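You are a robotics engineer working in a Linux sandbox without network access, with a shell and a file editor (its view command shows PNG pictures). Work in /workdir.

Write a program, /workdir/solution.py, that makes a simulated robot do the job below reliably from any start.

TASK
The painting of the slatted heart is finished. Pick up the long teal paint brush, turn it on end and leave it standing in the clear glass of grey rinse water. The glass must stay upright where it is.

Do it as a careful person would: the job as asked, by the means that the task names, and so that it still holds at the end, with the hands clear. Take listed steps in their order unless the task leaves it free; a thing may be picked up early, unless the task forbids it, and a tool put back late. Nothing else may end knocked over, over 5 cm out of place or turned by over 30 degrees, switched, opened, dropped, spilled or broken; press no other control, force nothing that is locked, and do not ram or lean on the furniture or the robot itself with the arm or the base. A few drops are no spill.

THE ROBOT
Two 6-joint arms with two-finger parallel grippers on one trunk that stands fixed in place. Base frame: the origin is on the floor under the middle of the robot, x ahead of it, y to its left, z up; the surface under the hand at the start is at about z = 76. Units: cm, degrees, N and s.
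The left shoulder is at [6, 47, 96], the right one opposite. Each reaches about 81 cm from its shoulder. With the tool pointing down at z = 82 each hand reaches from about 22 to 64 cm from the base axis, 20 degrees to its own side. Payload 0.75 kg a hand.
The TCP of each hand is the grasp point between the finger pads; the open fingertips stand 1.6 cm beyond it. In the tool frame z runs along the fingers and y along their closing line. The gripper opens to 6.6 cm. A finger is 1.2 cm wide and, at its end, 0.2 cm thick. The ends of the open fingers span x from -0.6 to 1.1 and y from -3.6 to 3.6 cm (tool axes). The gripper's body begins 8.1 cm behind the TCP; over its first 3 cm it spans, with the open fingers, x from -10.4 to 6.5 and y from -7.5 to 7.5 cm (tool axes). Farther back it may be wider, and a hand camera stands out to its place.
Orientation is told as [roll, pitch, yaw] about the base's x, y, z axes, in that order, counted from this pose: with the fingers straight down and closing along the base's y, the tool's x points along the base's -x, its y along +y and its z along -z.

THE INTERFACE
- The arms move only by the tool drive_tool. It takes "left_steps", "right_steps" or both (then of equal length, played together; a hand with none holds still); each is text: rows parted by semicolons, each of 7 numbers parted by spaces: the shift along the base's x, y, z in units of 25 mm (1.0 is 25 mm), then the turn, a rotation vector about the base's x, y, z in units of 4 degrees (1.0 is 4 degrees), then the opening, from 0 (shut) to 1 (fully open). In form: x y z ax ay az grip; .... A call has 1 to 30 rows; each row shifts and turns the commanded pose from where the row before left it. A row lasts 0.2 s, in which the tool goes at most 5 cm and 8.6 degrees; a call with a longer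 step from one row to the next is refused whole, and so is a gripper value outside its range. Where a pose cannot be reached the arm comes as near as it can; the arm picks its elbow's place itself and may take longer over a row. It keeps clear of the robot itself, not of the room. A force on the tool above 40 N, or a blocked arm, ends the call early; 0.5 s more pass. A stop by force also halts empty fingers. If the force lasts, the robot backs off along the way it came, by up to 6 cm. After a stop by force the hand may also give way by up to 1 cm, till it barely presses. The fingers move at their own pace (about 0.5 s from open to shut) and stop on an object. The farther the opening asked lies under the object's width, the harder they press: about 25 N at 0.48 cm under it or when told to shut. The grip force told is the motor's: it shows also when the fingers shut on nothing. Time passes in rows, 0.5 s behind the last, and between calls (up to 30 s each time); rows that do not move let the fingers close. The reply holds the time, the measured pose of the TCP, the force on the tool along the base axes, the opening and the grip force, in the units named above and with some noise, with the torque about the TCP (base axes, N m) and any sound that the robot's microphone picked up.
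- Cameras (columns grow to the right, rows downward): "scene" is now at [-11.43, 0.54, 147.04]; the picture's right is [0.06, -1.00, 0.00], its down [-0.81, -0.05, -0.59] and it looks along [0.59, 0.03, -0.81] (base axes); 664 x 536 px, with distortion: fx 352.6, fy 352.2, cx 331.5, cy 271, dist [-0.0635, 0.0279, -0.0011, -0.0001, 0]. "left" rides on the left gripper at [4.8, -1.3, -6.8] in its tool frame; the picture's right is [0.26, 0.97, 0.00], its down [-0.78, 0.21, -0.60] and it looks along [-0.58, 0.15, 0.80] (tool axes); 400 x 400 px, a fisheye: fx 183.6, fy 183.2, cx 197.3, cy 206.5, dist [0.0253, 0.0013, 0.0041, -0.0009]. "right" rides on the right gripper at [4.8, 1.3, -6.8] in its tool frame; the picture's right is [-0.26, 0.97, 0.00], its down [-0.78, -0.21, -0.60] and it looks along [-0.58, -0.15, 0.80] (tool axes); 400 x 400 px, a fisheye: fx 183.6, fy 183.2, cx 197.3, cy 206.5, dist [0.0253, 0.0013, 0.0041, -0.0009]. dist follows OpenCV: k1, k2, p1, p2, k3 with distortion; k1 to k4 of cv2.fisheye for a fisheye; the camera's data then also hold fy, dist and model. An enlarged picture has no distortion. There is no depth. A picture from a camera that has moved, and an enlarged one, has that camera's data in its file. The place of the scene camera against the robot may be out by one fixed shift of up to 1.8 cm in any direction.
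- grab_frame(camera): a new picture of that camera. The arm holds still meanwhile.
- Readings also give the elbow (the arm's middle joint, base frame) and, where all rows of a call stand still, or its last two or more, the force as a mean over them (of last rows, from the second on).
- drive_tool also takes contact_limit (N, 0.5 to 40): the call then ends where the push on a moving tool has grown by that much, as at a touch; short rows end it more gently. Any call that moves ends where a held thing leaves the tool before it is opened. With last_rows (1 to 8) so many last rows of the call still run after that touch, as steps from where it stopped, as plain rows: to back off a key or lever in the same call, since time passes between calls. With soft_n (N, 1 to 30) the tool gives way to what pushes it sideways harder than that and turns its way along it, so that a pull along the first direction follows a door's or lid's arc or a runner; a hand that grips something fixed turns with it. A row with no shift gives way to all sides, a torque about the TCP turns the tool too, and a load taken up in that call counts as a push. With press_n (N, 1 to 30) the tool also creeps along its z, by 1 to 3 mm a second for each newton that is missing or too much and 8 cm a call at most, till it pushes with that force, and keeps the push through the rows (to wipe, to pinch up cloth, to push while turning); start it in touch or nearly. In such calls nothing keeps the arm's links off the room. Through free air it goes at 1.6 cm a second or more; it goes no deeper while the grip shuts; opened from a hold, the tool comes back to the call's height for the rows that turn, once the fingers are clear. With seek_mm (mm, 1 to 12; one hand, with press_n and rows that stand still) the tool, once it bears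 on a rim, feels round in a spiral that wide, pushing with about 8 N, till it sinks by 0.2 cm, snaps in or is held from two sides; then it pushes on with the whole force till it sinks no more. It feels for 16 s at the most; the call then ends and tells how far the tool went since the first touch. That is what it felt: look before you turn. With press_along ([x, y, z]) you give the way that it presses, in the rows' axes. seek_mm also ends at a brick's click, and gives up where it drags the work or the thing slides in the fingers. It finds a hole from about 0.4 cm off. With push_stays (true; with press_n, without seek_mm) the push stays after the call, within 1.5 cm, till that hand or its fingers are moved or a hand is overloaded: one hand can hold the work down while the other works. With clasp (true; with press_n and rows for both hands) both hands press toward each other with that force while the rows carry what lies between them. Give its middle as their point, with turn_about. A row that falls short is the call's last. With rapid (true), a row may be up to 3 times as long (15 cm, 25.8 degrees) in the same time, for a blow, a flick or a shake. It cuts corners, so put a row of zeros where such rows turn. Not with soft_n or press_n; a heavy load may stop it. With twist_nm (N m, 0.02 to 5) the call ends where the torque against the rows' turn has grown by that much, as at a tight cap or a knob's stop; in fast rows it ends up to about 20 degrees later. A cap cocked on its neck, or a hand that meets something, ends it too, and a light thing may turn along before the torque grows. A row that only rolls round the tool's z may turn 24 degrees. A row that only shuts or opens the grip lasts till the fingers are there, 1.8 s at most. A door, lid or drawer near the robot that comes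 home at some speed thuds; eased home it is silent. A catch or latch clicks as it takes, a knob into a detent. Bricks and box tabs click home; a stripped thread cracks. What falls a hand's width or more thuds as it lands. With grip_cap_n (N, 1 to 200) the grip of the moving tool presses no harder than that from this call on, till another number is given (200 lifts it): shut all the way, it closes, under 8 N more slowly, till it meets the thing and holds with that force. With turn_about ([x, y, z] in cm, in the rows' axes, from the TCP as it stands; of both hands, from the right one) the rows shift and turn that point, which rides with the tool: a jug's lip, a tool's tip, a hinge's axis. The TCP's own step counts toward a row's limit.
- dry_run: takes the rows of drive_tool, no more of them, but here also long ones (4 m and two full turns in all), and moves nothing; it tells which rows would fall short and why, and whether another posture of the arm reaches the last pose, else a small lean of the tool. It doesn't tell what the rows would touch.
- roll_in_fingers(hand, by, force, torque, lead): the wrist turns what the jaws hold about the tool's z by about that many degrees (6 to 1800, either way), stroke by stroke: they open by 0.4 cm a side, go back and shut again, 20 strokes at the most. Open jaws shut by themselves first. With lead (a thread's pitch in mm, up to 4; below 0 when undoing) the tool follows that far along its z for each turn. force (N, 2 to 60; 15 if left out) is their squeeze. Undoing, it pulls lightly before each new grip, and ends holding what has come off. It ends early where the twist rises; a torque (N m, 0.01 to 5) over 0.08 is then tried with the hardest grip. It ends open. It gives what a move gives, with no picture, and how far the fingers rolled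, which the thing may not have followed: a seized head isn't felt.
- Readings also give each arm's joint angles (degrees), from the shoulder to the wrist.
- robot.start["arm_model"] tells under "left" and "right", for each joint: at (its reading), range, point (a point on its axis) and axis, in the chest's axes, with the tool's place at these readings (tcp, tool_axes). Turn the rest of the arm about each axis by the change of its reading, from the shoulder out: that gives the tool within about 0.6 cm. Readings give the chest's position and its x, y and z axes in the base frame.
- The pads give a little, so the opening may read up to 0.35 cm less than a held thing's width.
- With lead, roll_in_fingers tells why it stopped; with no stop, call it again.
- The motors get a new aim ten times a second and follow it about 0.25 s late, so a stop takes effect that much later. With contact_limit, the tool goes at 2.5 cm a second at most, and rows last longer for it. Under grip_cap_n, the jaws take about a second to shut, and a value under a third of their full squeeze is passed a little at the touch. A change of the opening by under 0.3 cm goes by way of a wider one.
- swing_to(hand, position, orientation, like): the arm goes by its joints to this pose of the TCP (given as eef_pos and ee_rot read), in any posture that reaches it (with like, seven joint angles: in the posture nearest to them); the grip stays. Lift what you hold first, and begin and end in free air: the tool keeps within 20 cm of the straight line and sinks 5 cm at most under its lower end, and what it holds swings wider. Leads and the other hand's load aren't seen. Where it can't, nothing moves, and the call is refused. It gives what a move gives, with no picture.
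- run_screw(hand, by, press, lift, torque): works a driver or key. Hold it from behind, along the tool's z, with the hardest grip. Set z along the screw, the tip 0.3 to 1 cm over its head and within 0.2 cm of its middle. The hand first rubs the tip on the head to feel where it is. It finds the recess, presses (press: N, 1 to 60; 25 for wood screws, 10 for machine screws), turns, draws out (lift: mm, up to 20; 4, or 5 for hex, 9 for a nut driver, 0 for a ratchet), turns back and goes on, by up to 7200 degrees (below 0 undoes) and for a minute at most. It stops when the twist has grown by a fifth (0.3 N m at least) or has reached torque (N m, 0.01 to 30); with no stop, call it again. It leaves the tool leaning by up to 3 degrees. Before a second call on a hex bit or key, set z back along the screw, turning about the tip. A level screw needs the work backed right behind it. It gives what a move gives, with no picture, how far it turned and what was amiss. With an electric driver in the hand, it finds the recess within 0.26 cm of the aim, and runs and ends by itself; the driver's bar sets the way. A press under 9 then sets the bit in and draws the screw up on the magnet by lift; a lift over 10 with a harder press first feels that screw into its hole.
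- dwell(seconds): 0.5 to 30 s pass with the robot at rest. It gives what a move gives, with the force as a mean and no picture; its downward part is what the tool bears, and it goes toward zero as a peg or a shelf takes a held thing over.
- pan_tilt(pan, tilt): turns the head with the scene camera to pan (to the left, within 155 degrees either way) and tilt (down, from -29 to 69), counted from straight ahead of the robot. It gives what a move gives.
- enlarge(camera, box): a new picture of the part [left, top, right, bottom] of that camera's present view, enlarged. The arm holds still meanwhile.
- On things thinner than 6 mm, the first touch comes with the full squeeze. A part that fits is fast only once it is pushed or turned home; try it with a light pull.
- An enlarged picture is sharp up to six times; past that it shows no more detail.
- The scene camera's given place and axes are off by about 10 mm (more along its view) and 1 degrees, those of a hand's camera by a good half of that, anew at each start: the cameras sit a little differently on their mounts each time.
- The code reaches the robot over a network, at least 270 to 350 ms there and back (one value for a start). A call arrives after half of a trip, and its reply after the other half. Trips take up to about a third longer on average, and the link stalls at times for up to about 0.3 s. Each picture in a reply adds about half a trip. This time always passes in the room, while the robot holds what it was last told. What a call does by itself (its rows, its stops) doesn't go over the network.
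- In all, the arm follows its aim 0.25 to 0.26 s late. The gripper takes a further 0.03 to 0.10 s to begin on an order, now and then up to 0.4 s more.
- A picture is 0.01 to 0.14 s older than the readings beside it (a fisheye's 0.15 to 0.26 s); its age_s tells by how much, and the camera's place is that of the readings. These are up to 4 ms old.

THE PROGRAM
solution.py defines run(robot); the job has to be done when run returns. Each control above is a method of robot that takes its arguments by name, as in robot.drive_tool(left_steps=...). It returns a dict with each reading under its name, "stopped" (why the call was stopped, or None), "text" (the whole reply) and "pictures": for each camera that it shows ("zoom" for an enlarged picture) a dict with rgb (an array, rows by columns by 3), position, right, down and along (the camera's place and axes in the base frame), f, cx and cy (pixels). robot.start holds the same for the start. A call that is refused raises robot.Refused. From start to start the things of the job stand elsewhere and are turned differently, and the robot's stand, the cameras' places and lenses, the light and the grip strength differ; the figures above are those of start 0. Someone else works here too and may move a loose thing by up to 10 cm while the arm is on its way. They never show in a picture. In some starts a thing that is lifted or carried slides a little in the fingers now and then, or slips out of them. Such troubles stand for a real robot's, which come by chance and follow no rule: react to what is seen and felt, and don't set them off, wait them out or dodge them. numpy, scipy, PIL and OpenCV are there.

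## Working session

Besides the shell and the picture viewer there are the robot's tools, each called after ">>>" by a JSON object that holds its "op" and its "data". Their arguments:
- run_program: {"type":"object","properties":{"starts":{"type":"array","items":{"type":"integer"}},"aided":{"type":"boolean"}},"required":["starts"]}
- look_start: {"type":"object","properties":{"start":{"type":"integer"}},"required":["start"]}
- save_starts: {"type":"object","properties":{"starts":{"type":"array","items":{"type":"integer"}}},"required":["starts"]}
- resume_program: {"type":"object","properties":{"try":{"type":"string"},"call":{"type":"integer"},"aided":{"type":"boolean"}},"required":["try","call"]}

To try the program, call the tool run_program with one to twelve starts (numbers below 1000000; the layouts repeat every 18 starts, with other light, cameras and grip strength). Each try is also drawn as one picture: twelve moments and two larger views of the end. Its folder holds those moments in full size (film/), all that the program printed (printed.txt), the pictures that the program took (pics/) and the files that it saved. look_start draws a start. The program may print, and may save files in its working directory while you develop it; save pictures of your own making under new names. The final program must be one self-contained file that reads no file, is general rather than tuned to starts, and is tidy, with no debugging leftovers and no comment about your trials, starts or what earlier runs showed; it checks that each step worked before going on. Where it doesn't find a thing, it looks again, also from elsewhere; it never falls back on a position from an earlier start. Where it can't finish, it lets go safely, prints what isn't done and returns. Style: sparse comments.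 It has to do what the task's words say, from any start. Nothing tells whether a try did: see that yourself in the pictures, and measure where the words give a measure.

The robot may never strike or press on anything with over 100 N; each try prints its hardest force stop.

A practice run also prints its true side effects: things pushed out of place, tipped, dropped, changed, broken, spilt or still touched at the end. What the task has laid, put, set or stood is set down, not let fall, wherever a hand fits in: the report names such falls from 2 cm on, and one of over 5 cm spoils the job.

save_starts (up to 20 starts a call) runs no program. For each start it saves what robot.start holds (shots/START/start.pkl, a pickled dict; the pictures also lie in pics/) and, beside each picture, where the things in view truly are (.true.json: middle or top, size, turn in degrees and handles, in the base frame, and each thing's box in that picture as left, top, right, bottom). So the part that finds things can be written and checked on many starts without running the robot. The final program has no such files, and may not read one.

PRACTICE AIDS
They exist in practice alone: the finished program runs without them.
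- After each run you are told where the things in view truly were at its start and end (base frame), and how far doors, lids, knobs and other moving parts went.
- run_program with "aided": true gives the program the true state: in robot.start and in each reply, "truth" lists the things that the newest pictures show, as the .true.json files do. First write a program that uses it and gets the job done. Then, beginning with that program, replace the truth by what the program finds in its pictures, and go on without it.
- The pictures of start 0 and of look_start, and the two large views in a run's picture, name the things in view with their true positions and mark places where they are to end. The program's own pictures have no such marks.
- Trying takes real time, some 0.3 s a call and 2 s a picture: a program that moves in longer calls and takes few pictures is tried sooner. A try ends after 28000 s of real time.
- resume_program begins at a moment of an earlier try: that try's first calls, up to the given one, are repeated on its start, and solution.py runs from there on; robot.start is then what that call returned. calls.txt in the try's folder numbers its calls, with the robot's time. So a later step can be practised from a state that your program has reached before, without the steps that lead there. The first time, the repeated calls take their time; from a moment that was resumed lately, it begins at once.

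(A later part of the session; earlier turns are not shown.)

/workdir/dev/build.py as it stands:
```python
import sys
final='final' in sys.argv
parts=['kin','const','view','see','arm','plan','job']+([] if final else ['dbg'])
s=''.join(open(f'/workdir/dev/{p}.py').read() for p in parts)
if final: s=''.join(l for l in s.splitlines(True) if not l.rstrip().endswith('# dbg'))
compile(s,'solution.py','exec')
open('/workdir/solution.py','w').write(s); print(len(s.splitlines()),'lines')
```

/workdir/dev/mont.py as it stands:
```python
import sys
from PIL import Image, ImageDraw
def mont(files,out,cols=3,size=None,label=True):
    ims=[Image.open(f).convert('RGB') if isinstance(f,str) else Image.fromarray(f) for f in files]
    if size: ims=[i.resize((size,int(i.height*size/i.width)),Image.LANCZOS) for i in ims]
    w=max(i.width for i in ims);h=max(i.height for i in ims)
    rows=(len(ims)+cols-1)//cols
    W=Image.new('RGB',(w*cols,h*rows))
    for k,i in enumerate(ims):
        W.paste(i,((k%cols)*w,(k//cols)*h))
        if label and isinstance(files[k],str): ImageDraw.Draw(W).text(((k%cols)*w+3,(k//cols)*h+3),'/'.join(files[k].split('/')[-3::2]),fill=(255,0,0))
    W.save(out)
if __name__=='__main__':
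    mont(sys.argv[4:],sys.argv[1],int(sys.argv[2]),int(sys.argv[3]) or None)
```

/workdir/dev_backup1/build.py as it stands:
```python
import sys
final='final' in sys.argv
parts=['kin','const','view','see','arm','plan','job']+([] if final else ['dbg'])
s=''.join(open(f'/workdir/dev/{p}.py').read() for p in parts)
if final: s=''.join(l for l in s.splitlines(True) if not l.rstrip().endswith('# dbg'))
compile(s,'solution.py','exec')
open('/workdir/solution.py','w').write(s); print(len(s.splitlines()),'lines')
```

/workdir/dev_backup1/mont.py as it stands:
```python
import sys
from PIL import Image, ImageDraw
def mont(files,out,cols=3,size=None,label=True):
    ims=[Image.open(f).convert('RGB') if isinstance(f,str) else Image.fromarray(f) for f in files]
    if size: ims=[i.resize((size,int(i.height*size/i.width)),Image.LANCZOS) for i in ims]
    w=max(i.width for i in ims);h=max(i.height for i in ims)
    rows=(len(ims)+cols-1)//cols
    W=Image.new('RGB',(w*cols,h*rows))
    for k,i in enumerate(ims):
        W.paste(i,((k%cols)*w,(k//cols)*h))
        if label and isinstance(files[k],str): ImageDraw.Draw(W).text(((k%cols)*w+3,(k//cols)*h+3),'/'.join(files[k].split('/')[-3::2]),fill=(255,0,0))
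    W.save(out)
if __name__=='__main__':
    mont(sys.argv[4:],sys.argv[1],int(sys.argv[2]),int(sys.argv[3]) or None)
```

>>> {"op": "run_program", "data": {"starts": [1814,1832,1850,1868,1886,1904,1922,1940,1958,1976,1994,2012], "aided": true}}

```text
start 1814: the program ran to its end; ended at 103 s after 59 calls; force stops 0; side effects: none; picture: runs/043_start1814/film.png
truly, at the start (base frame, cm): teal flat brush middle [52.0, -8.8, 76.4], turned -91.0 degrees; rinse glass middle [43.2, 2.2, 80.6], turned -178.0 degrees
truly, at the end (base frame, cm): teal flat brush middle [45.3, -1.5, 86.8], turned 123.0 degrees; rinse glass middle [43.2, 2.2, 80.6], turned -178.0 degrees; pine plaque middle [68.0, 22.0, 76.6], turned -90.0 degrees; small wooden heart middle [62.9, 36.0, 76.3], turned -80.0 degrees; fine brush middle [69.9, 9.1, 76.4], turned -2.0 degrees; wide brush middle [71.0, 4.6, 76.5], turned 2.0 degrees; sanding block middle [80.0, 20.0, 77.4], turned -85.0 degrees; wooden tag middle [76.0, 37.0, 76.3], turned -102.0 degrees
[4 8s] plan ('right', Grip(pitch=-12, roll=0, length=15.5), np.True_) 3.2
The brush stands in the glass.

start 1832: the program ran to its end; ended at 126 s after 73 calls; force stops 0; side effects: none; picture: runs/043_start1832/film.png
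truly, at the start (base frame, cm): teal flat brush middle [52.0, -8.9, 76.4], turned -91.0 degrees; rinse glass middle [43.2, 2.2, 80.6], turned -178.0 degrees
truly, at the end (base frame, cm): teal flat brush middle [47.5, 2.7, 86.9], turned -165.0 degrees; rinse glass middle [43.2, 2.2, 80.6], turned -178.0 degrees; small wooden heart middle [62.9, 36.0, 76.3], turned -80.0 degrees; pine plaque middle [68.0, 22.0, 76.6], turned -90.0 degrees; wide brush middle [71.0, 4.6, 76.5], turned 2.0 degrees; fine brush middle [69.9, 9.0, 76.4], turned -2.0 degrees; wooden star middle [69.3, 42.6, 76.3], turned -70.0 degrees; white paint lid middle [83.4, -10.3, 76.6], turned -90.0 degrees; wooden tag middle [76.0, 37.0, 76.3], turned -102.0 degrees; slatted wooden heart middle [77.9, -26.8, 76.4], turned 154.0 degrees
[4 8s] plan ('right', Grip(pitch=-12, roll=7, length=15.5), np.True_) 3.9
Setback: the brush is not between the fingers
The brush stands in the glass.

start 1850: the program ran to its end; ended at 104 s after 63 calls; force stops 0; side effects: none; picture: runs/043_start1850/film.png
truly, at the start (base frame, cm): teal flat brush middle [52.0, -8.9, 76.4], turned -91.0 degrees; rinse glass middle [43.2, 2.2, 80.6], turned -178.0 degrees
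truly, at the end (base frame, cm): teal flat brush middle [45.1, -1.6, 86.8], turned 121.0 degrees; rinse glass middle [43.2, 2.2, 80.6], turned -178.0 degrees; pine plaque middle [68.0, 22.0, 76.6], turned -90.0 degrees; small wooden heart middle [62.9, 36.0, 76.3], turned -80.0 degrees; fine brush middle [69.9, 9.0, 76.4], turned -2.0 degrees; wide brush middle [71.0, 4.6, 76.5], turned 2.0 degrees; sanding block middle [80.0, 20.0, 77.4], turned -85.0 degrees
[4 8s] plan ('right', Grip(pitch=-12, roll=7, length=15.5), np.True_) 3.9
The brush stands in the glass.

start 1868: the program ran to its end; ended at 136 s after 76 calls; force stops 0; side effects: none; picture: runs/043_start1868/film.png
truly, at the start (base frame, cm): teal flat brush middle [52.0, -8.9, 76.4], turned -91.0 degrees; rinse glass middle [43.2, 2.2, 80.6], turned -178.0 degrees
truly, at the end (base frame, cm): teal flat brush middle [47.7, 2.7, 87.1], turned -171.0 degrees; rinse glass middle [43.2, 2.2, 80.6], turned -178.0 degrees; small wooden heart middle [62.9, 36.0, 76.3], turned -80.0 degrees; pine plaque middle [68.0, 22.0, 76.6], turned -90.0 degrees; wooden star middle [69.3, 42.6, 76.3], turned -70.0 degrees; wide brush middle [71.0, 4.6, 76.5], turned 2.0 degrees; fine brush middle [69.9, 9.0, 76.4], turned -2.0 degrees; wooden tag middle [76.0, 37.0, 76.3], turned -102.0 degrees
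[4 8s] plan ('right', Grip(pitch=0, roll=0, length=13), np.True_) 2.8
Setback: the brush is not between the fingers
[23 47s] plan ('right', Grip(pitch=0, roll=-13, length=15.5), np.True_) 2.8
The brush stands in the glass.

start 1886: the program ran to its end; ended at 94 s after 56 calls; force stops 0; side effects: none; picture: runs/043_start1886/film.png
truly, at the start (base frame, cm): teal flat brush middle [52.0, -8.8, 76.4], turned -91.0 degrees; rinse glass middle [43.2, 2.2, 80.6], turned -178.0 degrees
truly, at the end (base frame, cm): teal flat brush middle [45.9, -1.1, 86.8], turned 136.0 degrees; rinse glass middle [43.2, 2.2, 80.6], turned -178.0 degrees; pine plaque middle [68.0, 22.0, 76.6], turned -90.0 degrees; small wooden heart middle [62.9, 36.0, 76.3], turned -80.0 degrees; fine brush middle [69.9, 9.1, 76.4], turned -2.0 degrees; wooden star middle [69.3, 42.6, 76.3], turned -70.0 degrees; wide brush middle [71.0, 4.6, 76.5], turned 2.0 degrees; sanding block middle [80.0, 20.0, 77.4], turned -85.0 degrees; wooden tag middle [76.0, 37.0, 76.3], turned -102.0 degrees
[4 7s] plan ('right', Grip(pitch=-12, roll=7, length=15.5), np.True_) 4.1
The brush stands in the glass.

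start 1904: the program ran to its end; ended at 136 s after 75 calls; force stops 0; side effects: none; picture: runs/043_start1904/film.png
truly, at the start (base frame, cm): teal flat brush middle [52.0, -8.8, 76.4], turned -91.0 degrees; rinse glass middle [43.2, 2.2, 80.6], turned -178.0 degrees
truly, at the end (base frame, cm): teal flat brush middle [47.8, 2.1, 87.3], turned -179.0 degrees; rinse glass middle [43.2, 2.2, 80.6], turned -178.0 degrees; small wooden heart middle [62.9, 36.0, 76.3], turned -80.0 degrees; pine plaque middle [68.0, 22.0, 76.6], turned -90.0 degrees; wide brush middle [71.0, 4.6, 76.5], turned 2.0 degrees; fine brush middle [69.9, 9.1, 76.4], turned -2.0 degrees
[4 8s] plan ('right', Grip(pitch=-12, roll=13, length=15.5), np.True_) 5.4
Setback: the brush is not between the fingers
The brush stands in the glass.

start 1922: the program ran to its end; ended at 104 s after 59 calls; force stops 0; side effects: none; picture: runs/043_start1922/film.png
truly, at the start (base frame, cm): teal flat brush middle [52.0, -8.8, 76.4], turned -91.0 degrees; rinse glass middle [43.2, 2.2, 80.6], turned -178.0 degrees
truly, at the end (base frame, cm): teal flat brush middle [45.6, -1.3, 86.8], turned 129.0 degrees; rinse glass middle [43.2, 2.2, 80.6], turned -178.0 degrees; small wooden heart middle [62.9, 36.0, 76.3], turned -80.0 degrees; pine plaque middle [68.0, 22.0, 76.6], turned -90.0 degrees; fine brush middle [69.9, 9.1, 76.4], turned -2.0 degrees; wooden star middle [69.3, 42.6, 76.3], turned -70.0 degrees; wide brush middle [71.0, 4.6, 76.5], turned 2.0 degrees; wooden tag middle [76.0, 37.0, 76.3], turned -102.0 degrees; sanding block middle [80.0, 20.0, 77.4], turned -85.0 degrees
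[4 8s] plan ('right', Grip(pitch=-12, roll=7, length=15.5), np.True_) 3.9
The brush stands in the glass.

start 1940: the program ran to its end; ended at 195 s after 100 calls; force stops 0; side effects: none; picture: runs/043_start1940/film.png
truly, at the start (base frame, cm): teal flat brush middle [52.0, -8.8, 76.4], turned -91.0 degrees; rinse glass middle [43.2, 2.2, 80.6], turned -178.0 degrees
truly, at the end (base frame, cm): teal flat brush middle [47.5, 2.4, 86.7], turned -175.0 degrees; rinse glass middle [43.2, 2.2, 80.6], turned -178.0 degrees; small wooden heart middle [62.9, 36.0, 76.3], turned -80.0 degrees; pine plaque middle [68.0, 22.0, 76.6], turned -90.0 degrees; wooden star middle [69.3, 42.6, 76.3], turned -70.0 degrees; wide brush middle [71.0, 4.6, 76.5], turned 2.0 degrees; fine brush middle [69.9, 9.1, 76.4], turned -2.0 degrees; wooden tag middle [76.0, 37.0, 76.3], turned -102.0 degrees
[4 8s] plan ('right', Grip(pitch=-12, roll=7, length=15.5), np.True_) 4.5
Setback: the brush is not where it was
[15 36s] plan ('right', Grip(pitch=-24, roll=0, length=10.5), np.False_) 8.9
Setback: the brush has to be laid down and gripped anew
The brush stands in the glass.

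start 1958: the program ran to its end; ended at 115 s after 62 calls; force stops 0; side effects: none; picture: runs/043_start1958/film.png
truly, at the start (base frame, cm): teal flat brush middle [52.0, -8.8, 76.4], turned -91.0 degrees; rinse glass middle [43.2, 2.2, 80.6], turned -178.0 degrees
truly, at the end (base frame, cm): teal flat brush middle [47.0, 4.2, 86.7], turned -153.0 degrees; rinse glass middle [43.2, 2.2, 80.6], turned -178.0 degrees; small wooden heart middle [62.9, 36.0, 76.3], turned -80.0 degrees; pine plaque middle [68.0, 22.0, 76.6], turned -90.0 degrees; wide brush middle [71.0, 4.6, 76.5], turned 2.0 degrees; fine brush middle [69.9, 9.1, 76.4], turned -2.0 degrees; wooden star middle [69.3, 42.6, 76.3], turned -70.0 degrees; wooden tag middle [76.0, 37.0, 76.3], turned -102.0 degrees; white paint lid middle [83.4, -10.3, 76.6], turned -90.0 degrees; slatted wooden heart middle [77.9, -26.8, 76.4], turned 154.0 degrees
[4 8s] plan ('right', Grip(pitch=-12, roll=7, length=15.5), np.True_) 5.2
Setback: the brush is not where it was
The brush stands in the glass.

start 1976: the program ran to its end; ended at 202 s after 104 calls; force stops 0; side effects: none; picture: runs/043_start1976/film.png
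truly, at the start (base frame, cm): teal flat brush middle [52.0, -8.8, 76.4], turned -91.0 degrees; rinse glass middle [43.2, 2.2, 80.6], turned -178.0 degrees
truly, at the end (base frame, cm): teal flat brush middle [47.5, 2.4, 86.7], turned -175.0 degrees; rinse glass middle [43.2, 2.2, 80.6], turned -178.0 degrees; small wooden heart middle [62.9, 36.0, 76.3], turned -80.0 degrees; pine plaque middle [68.0, 22.0, 76.6], turned -90.0 degrees; wooden star middle [69.3, 42.6, 76.3], turned -70.0 degrees; wide brush middle [71.0, 4.6, 76.5], turned 2.0 degrees; fine brush middle [69.9, 9.1, 76.4], turned -2.0 degrees; wooden tag middle [76.0, 37.0, 76.3], turned -102.0 degrees
[4 8s] plan ('right', Grip(pitch=-12, roll=0, length=15.5), np.True_) 4.1
Setback: the brush is not where it was
[14 35s] plan ('right', Grip(pitch=-24, roll=13, length=15.5), np.False_) 9.0
Setback: the brush has to be laid down and gripped anew
The brush stands in the glass.

start 1994: the program ran to its end; ended at 92 s after 53 calls; force stops 0; side effects: none; picture: runs/043_start1994/film.png
truly, at the start (base frame, cm): teal flat brush middle [52.0, -8.9, 76.4], turned -91.0 degrees; rinse glass middle [43.2, 2.2, 80.6], turned -178.0 degrees
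truly, at the end (base frame, cm): teal flat brush middle [45.6, -1.3, 86.8], turned 130.0 degrees; rinse glass middle [43.2, 2.2, 80.6], turned -178.0 degrees; pine plaque middle [68.0, 22.0, 76.6], turned -90.0 degrees; small wooden heart middle [62.9, 36.0, 76.3], turned -80.0 degrees; fine brush middle [69.9, 9.0, 76.4], turned -2.0 degrees; wide brush middle [71.0, 4.6, 76.5], turned 2.0 degrees; wooden star middle [69.3, 42.6, 76.3], turned -70.0 degrees; sanding block middle [80.0, 20.0, 77.4], turned -85.0 degrees; wooden tag middle [76.0, 37.0, 76.3], turned -102.0 degrees
[4 8s] plan ('right', Grip(pitch=-12, roll=7, length=15.5), np.True_) 5.0
The brush stands in the glass.

start 2012: the program ran to its end; ended at 138 s after 74 calls; force stops 0; side effects: none; picture: runs/043_start2012/film.png
truly, at the start (base frame, cm): teal flat brush middle [52.0, -8.8, 76.4], turned -91.0 degrees; rinse glass middle [43.2, 2.2, 80.6], turned -178.0 degrees
truly, at the end (base frame, cm): teal flat brush middle [46.9, 4.9, 87.3], turned -147.0 degrees; rinse glass middle [43.2, 2.2, 80.6], turned -178.0 degrees; pine plaque middle [68.0, 22.0, 76.6], turned -90.0 degrees; small wooden heart middle [62.9, 36.0, 76.3], turned -80.0 degrees; fine brush middle [69.9, 9.1, 76.4], turned -2.0 degrees; wide brush middle [71.0, 4.6, 76.5], turned 2.0 degrees; slatted wooden heart middle [77.9, -26.8, 76.4], turned 154.0 degrees; sanding block middle [80.0, 20.0, 77.4], turned -85.0 degrees
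[4 8s] plan ('right', Grip(pitch=-12, roll=13, length=15.5), np.True_) 5.8
Setback: the brush is not where it was
[14 34s] plan ('left', Grip(pitch=36, roll=7, length=18), np.True_) 5.8
The brush stands in the glass.
```

View /workdir/runs/036_start50009/film.png

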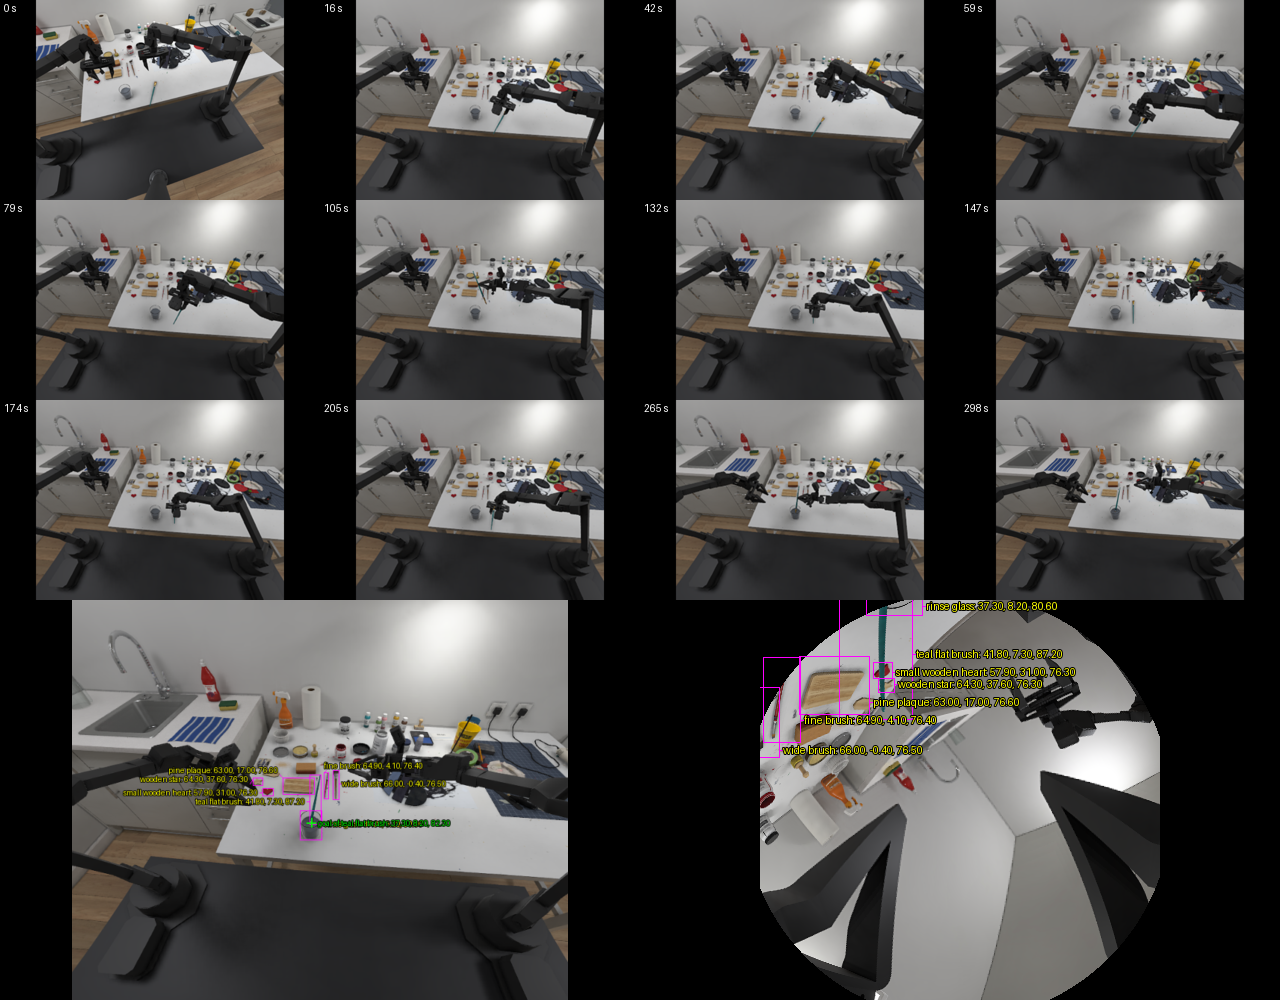

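```bash
cd /workdir; awk '{printf "%s:%s %s | ", $1,$2,substr($4,1,5)}' runs/036_start50009/calls.txt; echo;  P=runs/036_start50009/pics; ls $P | grep png | tr '\n' ' '; python3 dev/mont.py /tmp/m.png 6 220 $(ls $P/*zoom.png | head -18)
```

```text
1:2.9 drive | 2:5.9 drive | 3:7.4 pan_t | 4:7.7 grab_ | 5:15.6 drive | 6:16.0 grab_ | 7:17.9 drive | 8:18.9 drive | 9:19.2 grab_ | 10:20.7 drive | 11:22.5 drive | 12:23.7 drive | 13:24.9 drive | 14:26.1 drive | 15:27.4 drive | 16:28.6 drive | 17:28.9 grab_ | 18:30.3 drive | 19:31.5 drive | 20:33.3 drive | 21:36.2 drive | 22:38.3 drive | 23:39.9 drive | 24:41.9 drive | 25:49.0 drive | 26:49.3 grab_ | 27:58.5 drive | 28:58.8 grab_ | 29:60.7 drive | 30:61.7 drive | 31:62.0 grab_ | 32:63.5 drive | 33:65.2 drive | 34:66.4 drive | 35:67.6 drive | 36:68.8 drive | 37:70.0 drive | 38:71.3 drive | 39:71.6 grab_ | 40:73.0 drive | 41:74.2 drive | 42:76.0 drive | 43:79.1 drive | 44:84.5 drive | 45:89.9 drive | 46:90.2 grab_ | 47:91.3 drive | 48:91.6 enlar | 49:92.5 enlar | 50:94.6 grab_ | 51:104.4 drive | 52:111.9 drive | 53:117.9 drive | 54:119.7 drive | 55:120.9 drive | 56:122.2 drive | 57:123.3 drive | 58:124.6 drive | 59:125.8 drive | 60:127.0 drive | 61:128.2 drive | 62:129.4 drive | 63:131.7 drive | 64:132.7 drive | 65:136.7 drive | 66:138.7 drive | 67:145.8 drive | 68:147.1 drive | 69:147.3 grab_ | 70:155.7 drive | 71:156.9 drive | 72:157.2 grab_ | 73:160.7 drive | 74:161.7 drive | 75:162.0 grab_ | 76:163.4 drive | 77:165.1 drive | 78:166.3 drive | 79:167.5 drive | 80:168.7 drive | 81:169.9 drive | 82:171.1 drive | 83:171.4 grab_ | 84:172.8 drive | 85:174.0 drive | 86:175.8 drive | 87:178.8 drive | 88:180.4 drive | 89:182.2 drive | 90:183.8 drive | 91:190.8 drive | 92:192.0 drive | 93:192.3 grab_ | 94:200.9 drive | 95:201.9 drive |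 96:202.2 grab_ | 97:205.1 drive | 98:206.2 drive | 99:206.5 grab_ | 100:207.9 drive | 101:208.9 drive | 102:210.6 drive | 103:211.8 drive | 104:213.0 drive | 105:214.2 drive | 106:215.4 drive | 107:216.6 drive | 108:217.8 drive | 109:219.0 drive | 110:219.3 grab_ | 111:220.8 drive | 112:222.0 drive | 113:223.2 drive | 114:225.0 drive | 115:228.1 drive | 116:233.4 drive | 117:240.1 drive | 118:240.4 grab_ | 119:241.5 drive | 120:242.6 drive | 121:242.8 enlar | 122:243.7 enlar | 123:248.7 drive | 124:249.7 drive | 125:250.8 drive | 126:251.0 enlar | 127:251.8 enlar | 128:255.6 drive | 129:255.8 enlar | 130:256.6 enlar | 131:260.4 drive | 132:260.7 enlar | 133:261.5 enlar | 134:264.9 drive | 135:265.9 drive | 136:266.9 drive | 137:267.2 enlar | 138:268.0 enlar | 139:270.2 grab_ | 140:274.9 drive | 141:275.9 drive | 142:276.2 enlar | 143:277.0 enlar | 144:279.2 grab_ | 145:284.2 drive | 146:285.7 drive | 147:287.1 drive | 148:288.5 drive | 149:289.7 drive | 150:292.5 drive | 151:295.0 drive | 152:295.2 enlar | 153:296.0 enlar | 154:297.9 grab_ | 
000_left.png 000_right.png 000_scene.png 005_scene.png 008_right.png 011_right.png 021_right.png 033_scene.png 036_right.png 039_right.png 049_right.png 059_left.png 061_zoom.png 062_zoom.png 063_left.png 089_scene.png 093_right.png 096_right.png 105_right.png 117_scene.png 120_right.png 124_right.png 136_right.png 145_left.png 148_zoom.png 149_zoom.png 154_zoom.png 155_zoom.png 157_zoom.png 158_zoom.png 160_zoom.png 161_zoom.png 166_zoom.png 167_zoom.png 168_left.png 171_zoom.png 172_zoom.png 173_left.png 183_zoom.png 184_zoom.png 185_left.png 
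```

View /tmp/m.png

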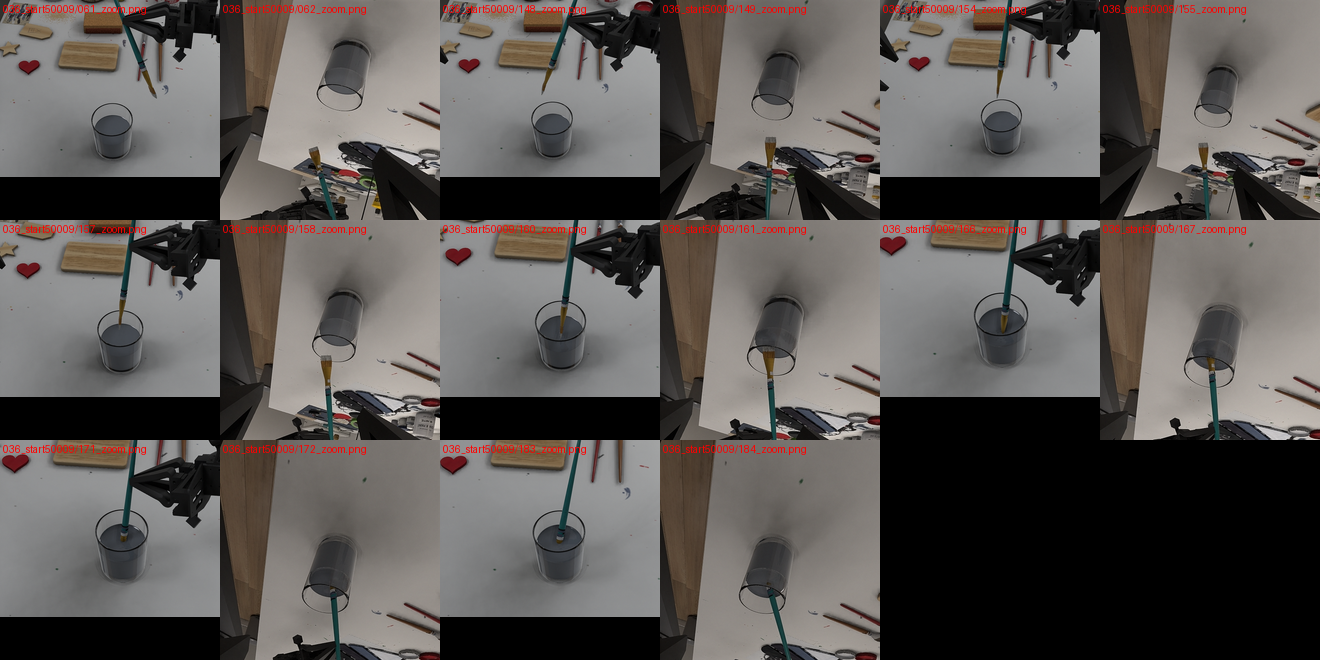

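```bash
cd /workdir; python3 dev/build.py final; diff /tmp/v2.py solution.py; grep -n "dbg\|truth\|open(\|pickle\|FORCE\|print(" solution.py; grep -n "#" solution.py; awk '{print length}' solution.py | sort -n | tail -1; md5sum solution.py
```

```text
1191 lines
153c153,154
<     [0, -3, -6.5, 2.4], [0, 3, -6.5, 2.4], [0, -5, -10, 3.1], [0, 5, -10, 3.1], [0, 0, -10, 3.5],
---
>     *([x, y, -6, 2.4] for x in (-1.2, 1.2) for y in (-3.2, 3.2)),
>     [0, -5, -10, 3.1], [0, 5, -10, 3.1], [0, 0, -10, 3.5],
220a222,232
>     def with_glass_dark(self, glass):
>         """This view with the glass as dark as a gripper, since both may hide a part of the brush."""
>         uv, valid = self.project([glass + RIM_RADIUS * heading(angle) - depth * UP
>                                   for angle in range(0, 360, 30) for depth in (0, GLASS_DEPTH)])
>         view = copy(self)
>         view.maps = self.maps.copy()
>         if valid.any():
>             outline = cv2.convexHull(uv[valid].round().astype(np.int32))
>             view.maps[cv2.fillConvexPoly(np.zeros(self.size[::-1]), outline, 1) > 0, SHADE] = 0
>         return view
> 
453a466,472
> def gap_to_glass(balls, glass):
>     if glass is None:
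>         return np.inf
>     x, y, z, r = balls.T
>     return (np.hypot(excess(np.hypot(x - glass[0], y - glass[1]) - 4), excess(z - RIM)) - r).min()
> 
> 
456c475
<     x, y, z, r = balls.T
---
>     x, _, z, r = balls.T
459,462c478
<     gaps = [to_plate, to_table]
<     if glass is not None:
<         gaps.append(np.hypot(excess(np.hypot(x - glass[0], y - glass[1]) - 4), excess(z - RIM)))
<     return (np.min(gaps, 0) - r).min()
---
>     return min((np.minimum(to_plate, to_table) - r).min(), gap_to_glass(balls, glass))
672a689
>     berth = min(2.0 + 0.5 * len(failed), 4.0)
679a697,698
>             cost += 4 * excess(berth - gap_to_glass(arm.balls(q), glass))
>         if cost < least:
835a855,858
>             if glass is None and (rim := find_rim(view, np.array([42, 5, RIM]), 42, view.fisheye)):
>                 glass = view.onto_plane(rim[0], RIM * UP, UP)
>             if glass is not None:
>                 view = view.with_glass_dark(glass)
839,840d861
<             if glass is None and (rim := find_rim(view, np.array([42, 5, RIM]), 42, view.fisheye)):
<                 glass = view.onto_plane(rim[0], RIM * UP, UP)
872c893
<             if q is None or clearance(arm.balls(q), self.glass) < 0.3:
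---
>             if q is None or clearance(arm.balls(q), self.glass) < 0.5:
1157c1178
<     for _ in range(10):
---
>     for _ in range(16):
1181:            print("The brush stands in the glass.")
1184:            print(f"Setback: {trouble}")
1190:            print(f"Setback: {trouble}")
1191:    print("Not done: the brush does not stand in the glass.")
74:        # Restate the model with a straight wrist, where the wrist angles are Euler angles.
141:# The brush, in cm from the tip of its bristles. The collar parts the ferrule from the handle.
150:# Spheres (x, y, z, radius) round the gripper, in the tool frame.
618:        # A load is carried over the table, well in from its edge.
809:            # The brush may be standing in the glass, leaning any way.
877:        # A small shift is the cameras' own error and holds for the glass too; a large one is a move.
906:            # The joints' friction reads as a push too, also while the hand sinks freely.
926:            # The lower finger of a tilted hand rises as it shuts, so the hand has to follow it down.
111
91f767a94c213de63901845ab1b007e6  solution.py
```

>>> {"op": "run_program", "data": {"starts": [720000,720001,720002,720003,720004,720005,720006,720007,720008,720009,720010,720011]}}

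```text
start 720000: the program ran to its end; ended at 130 s after 69 calls; force stops 0; side effects: none; picture: runs/044_start720000/film.png
truly, at the start (base frame, cm): teal flat brush middle [50.6, -24.2, 76.4], turned 92.0 degrees; rinse glass middle [45.7, 16.6, 80.6], turned -152.0 degrees
truly, at the end (base frame, cm): teal flat brush middle [47.1, 12.5, 86.8], turned 114.0 degrees; rinse glass middle [45.7, 16.6, 80.6], turned -152.0 degrees; small wooden heart middle [62.9, 36.0, 76.3], turned -80.0 degrees; wooden star middle [69.3, 42.6, 76.3], turned -70.0 degrees; fine brush middle [69.9, 9.1, 76.4], turned -2.0 degrees; pine plaque middle [68.0, 22.0, 76.6], turned -90.0 degrees; wide brush middle [71.0, 4.6, 76.5], turned 2.0 degrees; wooden tag middle [76.0, 37.0, 76.3], turned -102.0 degrees
Setback: the brush is not where it was
The brush stands in the glass.

start 720001: the program ran to its end; ended at 115 s after 65 calls; force stops 0; side effects: none; picture: runs/044_start720001/film.png
truly, at the start (base frame, cm): teal flat brush middle [38.0, -10.4, 76.4], turned 139.0 degrees; rinse glass middle [41.2, 13.2, 80.6], turned -104.0 degrees
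truly, at the end (base frame, cm): teal flat brush middle [45.4, 13.3, 86.7], turned -176.0 degrees; rinse glass middle [41.2, 13.2, 80.6], turned -104.0 degrees; small wooden heart middle [62.9, 36.0, 76.3], turned -80.0 degrees; fine brush middle [69.9, 9.0, 76.4], turned -2.0 degrees; pine plaque middle [68.0, 22.0, 76.6], turned -90.0 degrees; wide brush middle [71.0, 4.6, 76.5], turned 2.0 degrees; wooden star middle [69.3, 42.6, 76.3], turned -70.0 degrees
Setback: the brush is not where it was
The brush stands in the glass.

start 720002: the program ran to its end; ended at 92 s after 53 calls; force stops 0; side effects: none; picture: runs/044_start720002/film.png
truly, at the start (base frame, cm): teal flat brush middle [42.7, -15.9, 76.4], turned 4.0 degrees; rinse glass middle [40.0, 12.7, 80.6], turned 31.0 degrees
truly, at the end (base frame, cm): teal flat brush middle [44.3, 13.0, 86.7], turned -179.0 degrees; rinse glass middle [40.0, 12.7, 80.6], turned 31.0 degrees; small wooden heart middle [62.9, 46.0, 76.3], turned -80.0 degrees; pine plaque middle [68.0, 32.0, 76.6], turned -90.0 degrees
The brush stands in the glass.

start 720003: the program ran to its end; ended at 93 s after 60 calls; force stops 0; side effects: none; picture: runs/044_start720003/film.png
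truly, at the start (base frame, cm): teal flat brush middle [37.0, -18.7, 76.4], turned -116.0 degrees; rinse glass middle [40.3, 10.6, 80.6], turned 13.0 degrees
truly, at the end (base frame, cm): teal flat brush middle [44.8, 11.0, 87.3], turned -175.0 degrees; rinse glass middle [40.3, 10.6, 80.6], turned 13.0 degrees; small wooden heart middle [52.9, 36.0, 76.3], turned -80.0 degrees; pine plaque middle [58.0, 22.0, 76.6], turned -90.0 degrees; wide brush middle [61.0, 4.6, 76.5], turned 2.0 degrees; fine brush middle [59.9, 9.1, 76.4], turned -2.0 degrees; wooden star middle [59.3, 42.6, 76.3], turned -70.0 degrees; wooden tag middle [66.0, 37.0, 76.3], turned -102.0 degrees; white paint lid middle [73.4, -10.3, 76.6], turned -90.0 degrees; sanding block middle [70.0, 20.0, 77.4], turned -85.0 degrees
The brush stands in the glass.

start 720004: the program ran to its end; ended at 95 s after 56 calls; force stops 0; side effects: none; picture: runs/044_start720004/film.png
truly, at the start (base frame, cm): teal flat brush middle [32.5, -10.7, 76.4], turned -75.0 degrees; rinse glass middle [32.6, 19.9, 80.6], turned -139.0 degrees; fine brush middle [59.9, 9.1, 76.4], turned -2.0 degrees; wide brush middle [61.0, 4.6, 76.5], turned 2.0 degrees
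truly, at the end (base frame, cm): teal flat brush middle [37.2, 19.9, 87.4], turned -179.0 degrees; rinse glass middle [32.6, 19.9, 80.6], turned -139.0 degrees; fine brush middle [59.9, 9.1, 76.4], turned -2.0 degrees; pine plaque middle [58.0, 22.0, 76.6], turned -90.0 degrees; wide brush middle [61.0, 4.6, 76.5], turned 2.0 degrees; small wooden heart middle [52.9, 36.0, 76.3], turned -80.0 degrees; wooden star middle [59.3, 42.6, 76.3], turned -70.0 degrees
The brush stands in the glass.

start 720005: the program ran to its end; ended at 127 s after 66 calls; force stops 0; side effects: none; picture: runs/044_start720005/film.png
truly, at the start (base frame, cm): teal flat brush middle [33.8, -11.1, 76.4], turned -26.0 degrees; rinse glass middle [37.3, 8.2, 80.6], turned -134.0 degrees; pine plaque middle [63.0, 17.0, 76.6], turned -90.0 degrees; small wooden heart middle [57.9, 31.0, 76.3], turned -80.0 degrees; fine brush middle [64.9, 4.1, 76.4], turned -2.0 degrees
truly, at the end (base frame, cm): teal flat brush middle [41.8, 9.0, 87.3], turned -170.0 degrees; rinse glass middle [37.3, 8.2, 80.6], turned -134.0 degrees; fine brush middle [64.9, 4.1, 76.4], turned -2.0 degrees; small wooden heart middle [57.9, 31.0, 76.3], turned -80.0 degrees; wide brush middle [66.0, -0.4, 76.5], turned 2.0 degrees; pine plaque middle [63.0, 17.0, 76.6], turned -90.0 degrees
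Setback: the brush is not where it was
The brush stands in the glass.

start 720006: the program ran to its end; ended at 93 s after 55 calls; force stops 0; side effects: none; picture: runs/044_start720006/film.png
truly, at the start (base frame, cm): teal flat brush middle [34.5, -11.9, 76.4], turned 57.0 degrees; rinse glass middle [32.5, 8.2, 80.6], turned 22.0 degrees
truly, at the end (base frame, cm): teal flat brush middle [37.1, 8.3, 87.3], turned -175.0 degrees; rinse glass middle [32.5, 8.2, 80.6], turned 22.0 degrees; small wooden heart middle [57.9, 31.0, 76.3], turned -80.0 degrees; fine brush middle [64.9, 4.1, 76.4], turned -2.0 degrees; wide brush middle [66.0, -0.4, 76.5], turned 2.0 degrees; wooden star middle [64.3, 37.6, 76.3], turned -70.0 degrees; pine plaque middle [63.0, 17.0, 76.6], turned -90.0 degrees
The brush stands in the glass.

start 720007: the program ran to its end; ended at 96 s after 56 calls; force stops 0; side effects: none; picture: runs/044_start720007/film.png
truly, at the start (base frame, cm): teal flat brush middle [32.0, -14.9, 76.4], turned -106.0 degrees; rinse glass middle [43.9, 12.9, 80.6], turned -98.0 degrees; pine plaque middle [63.0, 17.0, 76.6], turned -90.0 degrees; fine brush middle [64.9, 4.1, 76.4], turned -2.0 degrees; small wooden heart middle [57.9, 31.0, 76.3], turned -80.0 degrees; wide brush middle [66.0, -0.4, 76.5], turned 2.0 degrees
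truly, at the end (base frame, cm): teal flat brush middle [48.3, 11.7, 87.3], turned 166.0 degrees; rinse glass middle [43.9, 12.9, 80.6], turned -98.0 degrees; small wooden heart middle [57.9, 31.0, 76.3], turned -80.0 degrees; wooden star middle [64.3, 37.6, 76.3], turned -70.0 degrees; fine brush middle [64.9, 4.1, 76.4], turned -2.0 degrees; pine plaque middle [63.0, 17.0, 76.6], turned -90.0 degrees; wide brush middle [66.0, -0.4, 76.5], turned 2.0 degrees; wooden tag middle [71.0, 32.0, 76.3], turned -102.0 degrees; sanding block middle [75.0, 15.0, 77.4], turned -85.0 degrees
The brush stands in the glass.

start 720008: the program ran to its end; ended at 91 s after 52 calls; force stops 0; side effects: none; picture: runs/044_start720008/film.png
truly, at the start (base frame, cm): teal flat brush middle [32.9, -10.3, 76.4], turned -68.0 degrees; rinse glass middle [42.9, 8.5, 80.6], turned -65.0 degrees; fine brush middle [64.9, 14.0, 76.4], turned -2.0 degrees; pine plaque middle [63.0, 27.0, 76.6], turned -90.0 degrees; wide brush middle [66.0, 9.6, 76.5], turned 2.0 degrees
truly, at the end (base frame, cm): teal flat brush middle [47.4, 7.4, 87.3], turned 166.0 degrees; rinse glass middle [42.9, 8.5, 80.6], turned -65.0 degrees; small wooden heart middle [57.9, 41.0, 76.3], turned -80.0 degrees; pine plaque middle [63.0, 27.0, 76.6], turned -90.0 degrees; fine brush middle [64.9, 14.0, 76.4], turned -2.0 degrees; wide brush middle [66.0, 9.6, 76.5], turned 2.0 degrees; wooden star middle [64.3, 47.6, 76.3], turned -70.0 degrees; slatted wooden heart middle [72.9, -21.8, 76.4], turned 154.0 degrees; white paint lid middle [78.4, -5.3, 76.6], turned -90.0 degrees; wooden tag middle [71.0, 42.0, 76.3], turned -102.0 degrees; sanding block middle [75.0, 25.0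, 77.4], turned -85.0 degrees
The brush stands in the glass.

start 720009: the program ran to its end; ended at 148 s after 76 calls; force stops 0; side effects: none; picture: runs/044_start720009/film.png
truly, at the start (base frame, cm): teal flat brush middle [34.3, 9.3, 76.4], turned -29.0 degrees; rinse glass middle [52.0, 31.6, 80.6], turned 101.0 degrees
truly, at the end (base frame, cm): teal flat brush middle [55.8, 33.4, 86.7], turned -151.0 degrees; rinse glass middle [52.0, 31.6, 80.6], turned 101.0 degrees; small wooden heart middle [57.9, 51.0, 76.3], turned -80.0 degrees; pine plaque middle [63.0, 37.0, 76.6], turned -90.0 degrees; wooden star middle [64.3, 57.6, 76.3], turned -70.0 degrees; wooden tag middle [71.0, 52.0, 76.3], turned -102.0 degrees; sanding block middle [75.0, 35.0, 77.4], turned -85.0 degrees; fine brush middle [64.9, 24.1, 76.4], turned -2.0 degrees; slatted wooden heart middle [72.9, -11.8, 76.4], turned 154.0 degrees; wide brush middle [66.0, 19.6, 76.5], turned 2.0 degrees
Setback: left arm: stopped in row 8 (left hand): the held thing left the tool; the commanded pose is now the measured one
The brush stands in the glass.

start 720010: the program ran to its end; ended at 103 s after 58 calls; force stops 0; side effects: none; picture: runs/044_start720010/film.png
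truly, at the start (base frame, cm): teal flat brush middle [46.2, -10.1, 76.4], turned 101.0 degrees; rinse glass middle [33.9, 7.8, 80.6], turned 82.0 degrees; pine plaque middle [63.0, 27.0, 76.6], turned -90.0 degrees
truly, at the end (base frame, cm): teal flat brush middle [38.4, 8.7, 87.3], turned -168.0 degrees; rinse glass middle [33.9, 7.8, 80.6], turned 82.0 degrees; small wooden heart middle [57.9, 41.0, 76.3], turned -80.0 degrees; wide brush middle [66.0, 9.6, 76.5], turned 2.0 degrees; pine plaque middle [63.0, 27.0, 76.6], turned -90.0 degrees; fine brush middle [64.9, 14.1, 76.4], turned -2.0 degrees; wooden star middle [64.3, 47.6, 76.3], turned -70.0 degrees
The brush stands in the glass.

start 720011: the program ran to its end; ended at 95 s after 57 calls; force stops 0; side effects: none; picture: runs/044_start720011/film.png
truly, at the start (base frame, cm): teal flat brush middle [30.1, -17.4, 76.4], turned -84.0 degrees; rinse glass middle [40.7, 10.3, 80.6], turned 162.0 degrees; pine plaque middle [58.0, 12.0, 76.6], turned -90.0 degrees; fine brush middle [59.9, -1.0, 76.4], turned -2.0 degrees; small wooden heart middle [52.9, 26.0, 76.3], turned -80.0 degrees; wide brush middle [60.9, -5.4, 76.5], turned 2.0 degrees; sanding block middle [70.0, 10.0, 77.4], turned -85.0 degrees; slatted wooden heart middle [67.9, -36.8, 76.4], turned 154.0 degrees
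truly, at the end (base frame, cm): teal flat brush middle [44.9, 10.8, 86.7], turned -173.0 degrees; rinse glass middle [40.7, 10.3, 80.6], turned 162.0 degrees; small wooden heart middle [52.9, 26.0, 76.3], turned -80.0 degrees; wooden star middle [59.3, 32.6, 76.3], turned -70.0 degrees; fine brush middle [59.9, -1.0, 76.4], turned -2.0 degrees; wide brush middle [60.9, -5.4, 76.5], turned 2.0 degrees; pine plaque middle [58.0, 12.0, 76.6], turned -90.0 degrees; wooden tag middle [66.0, 27.0, 76.3], turned -102.0 degrees; sanding block middle [70.0, 10.0, 77.4], turned -85.0 degrees
The brush stands in the glass.
```

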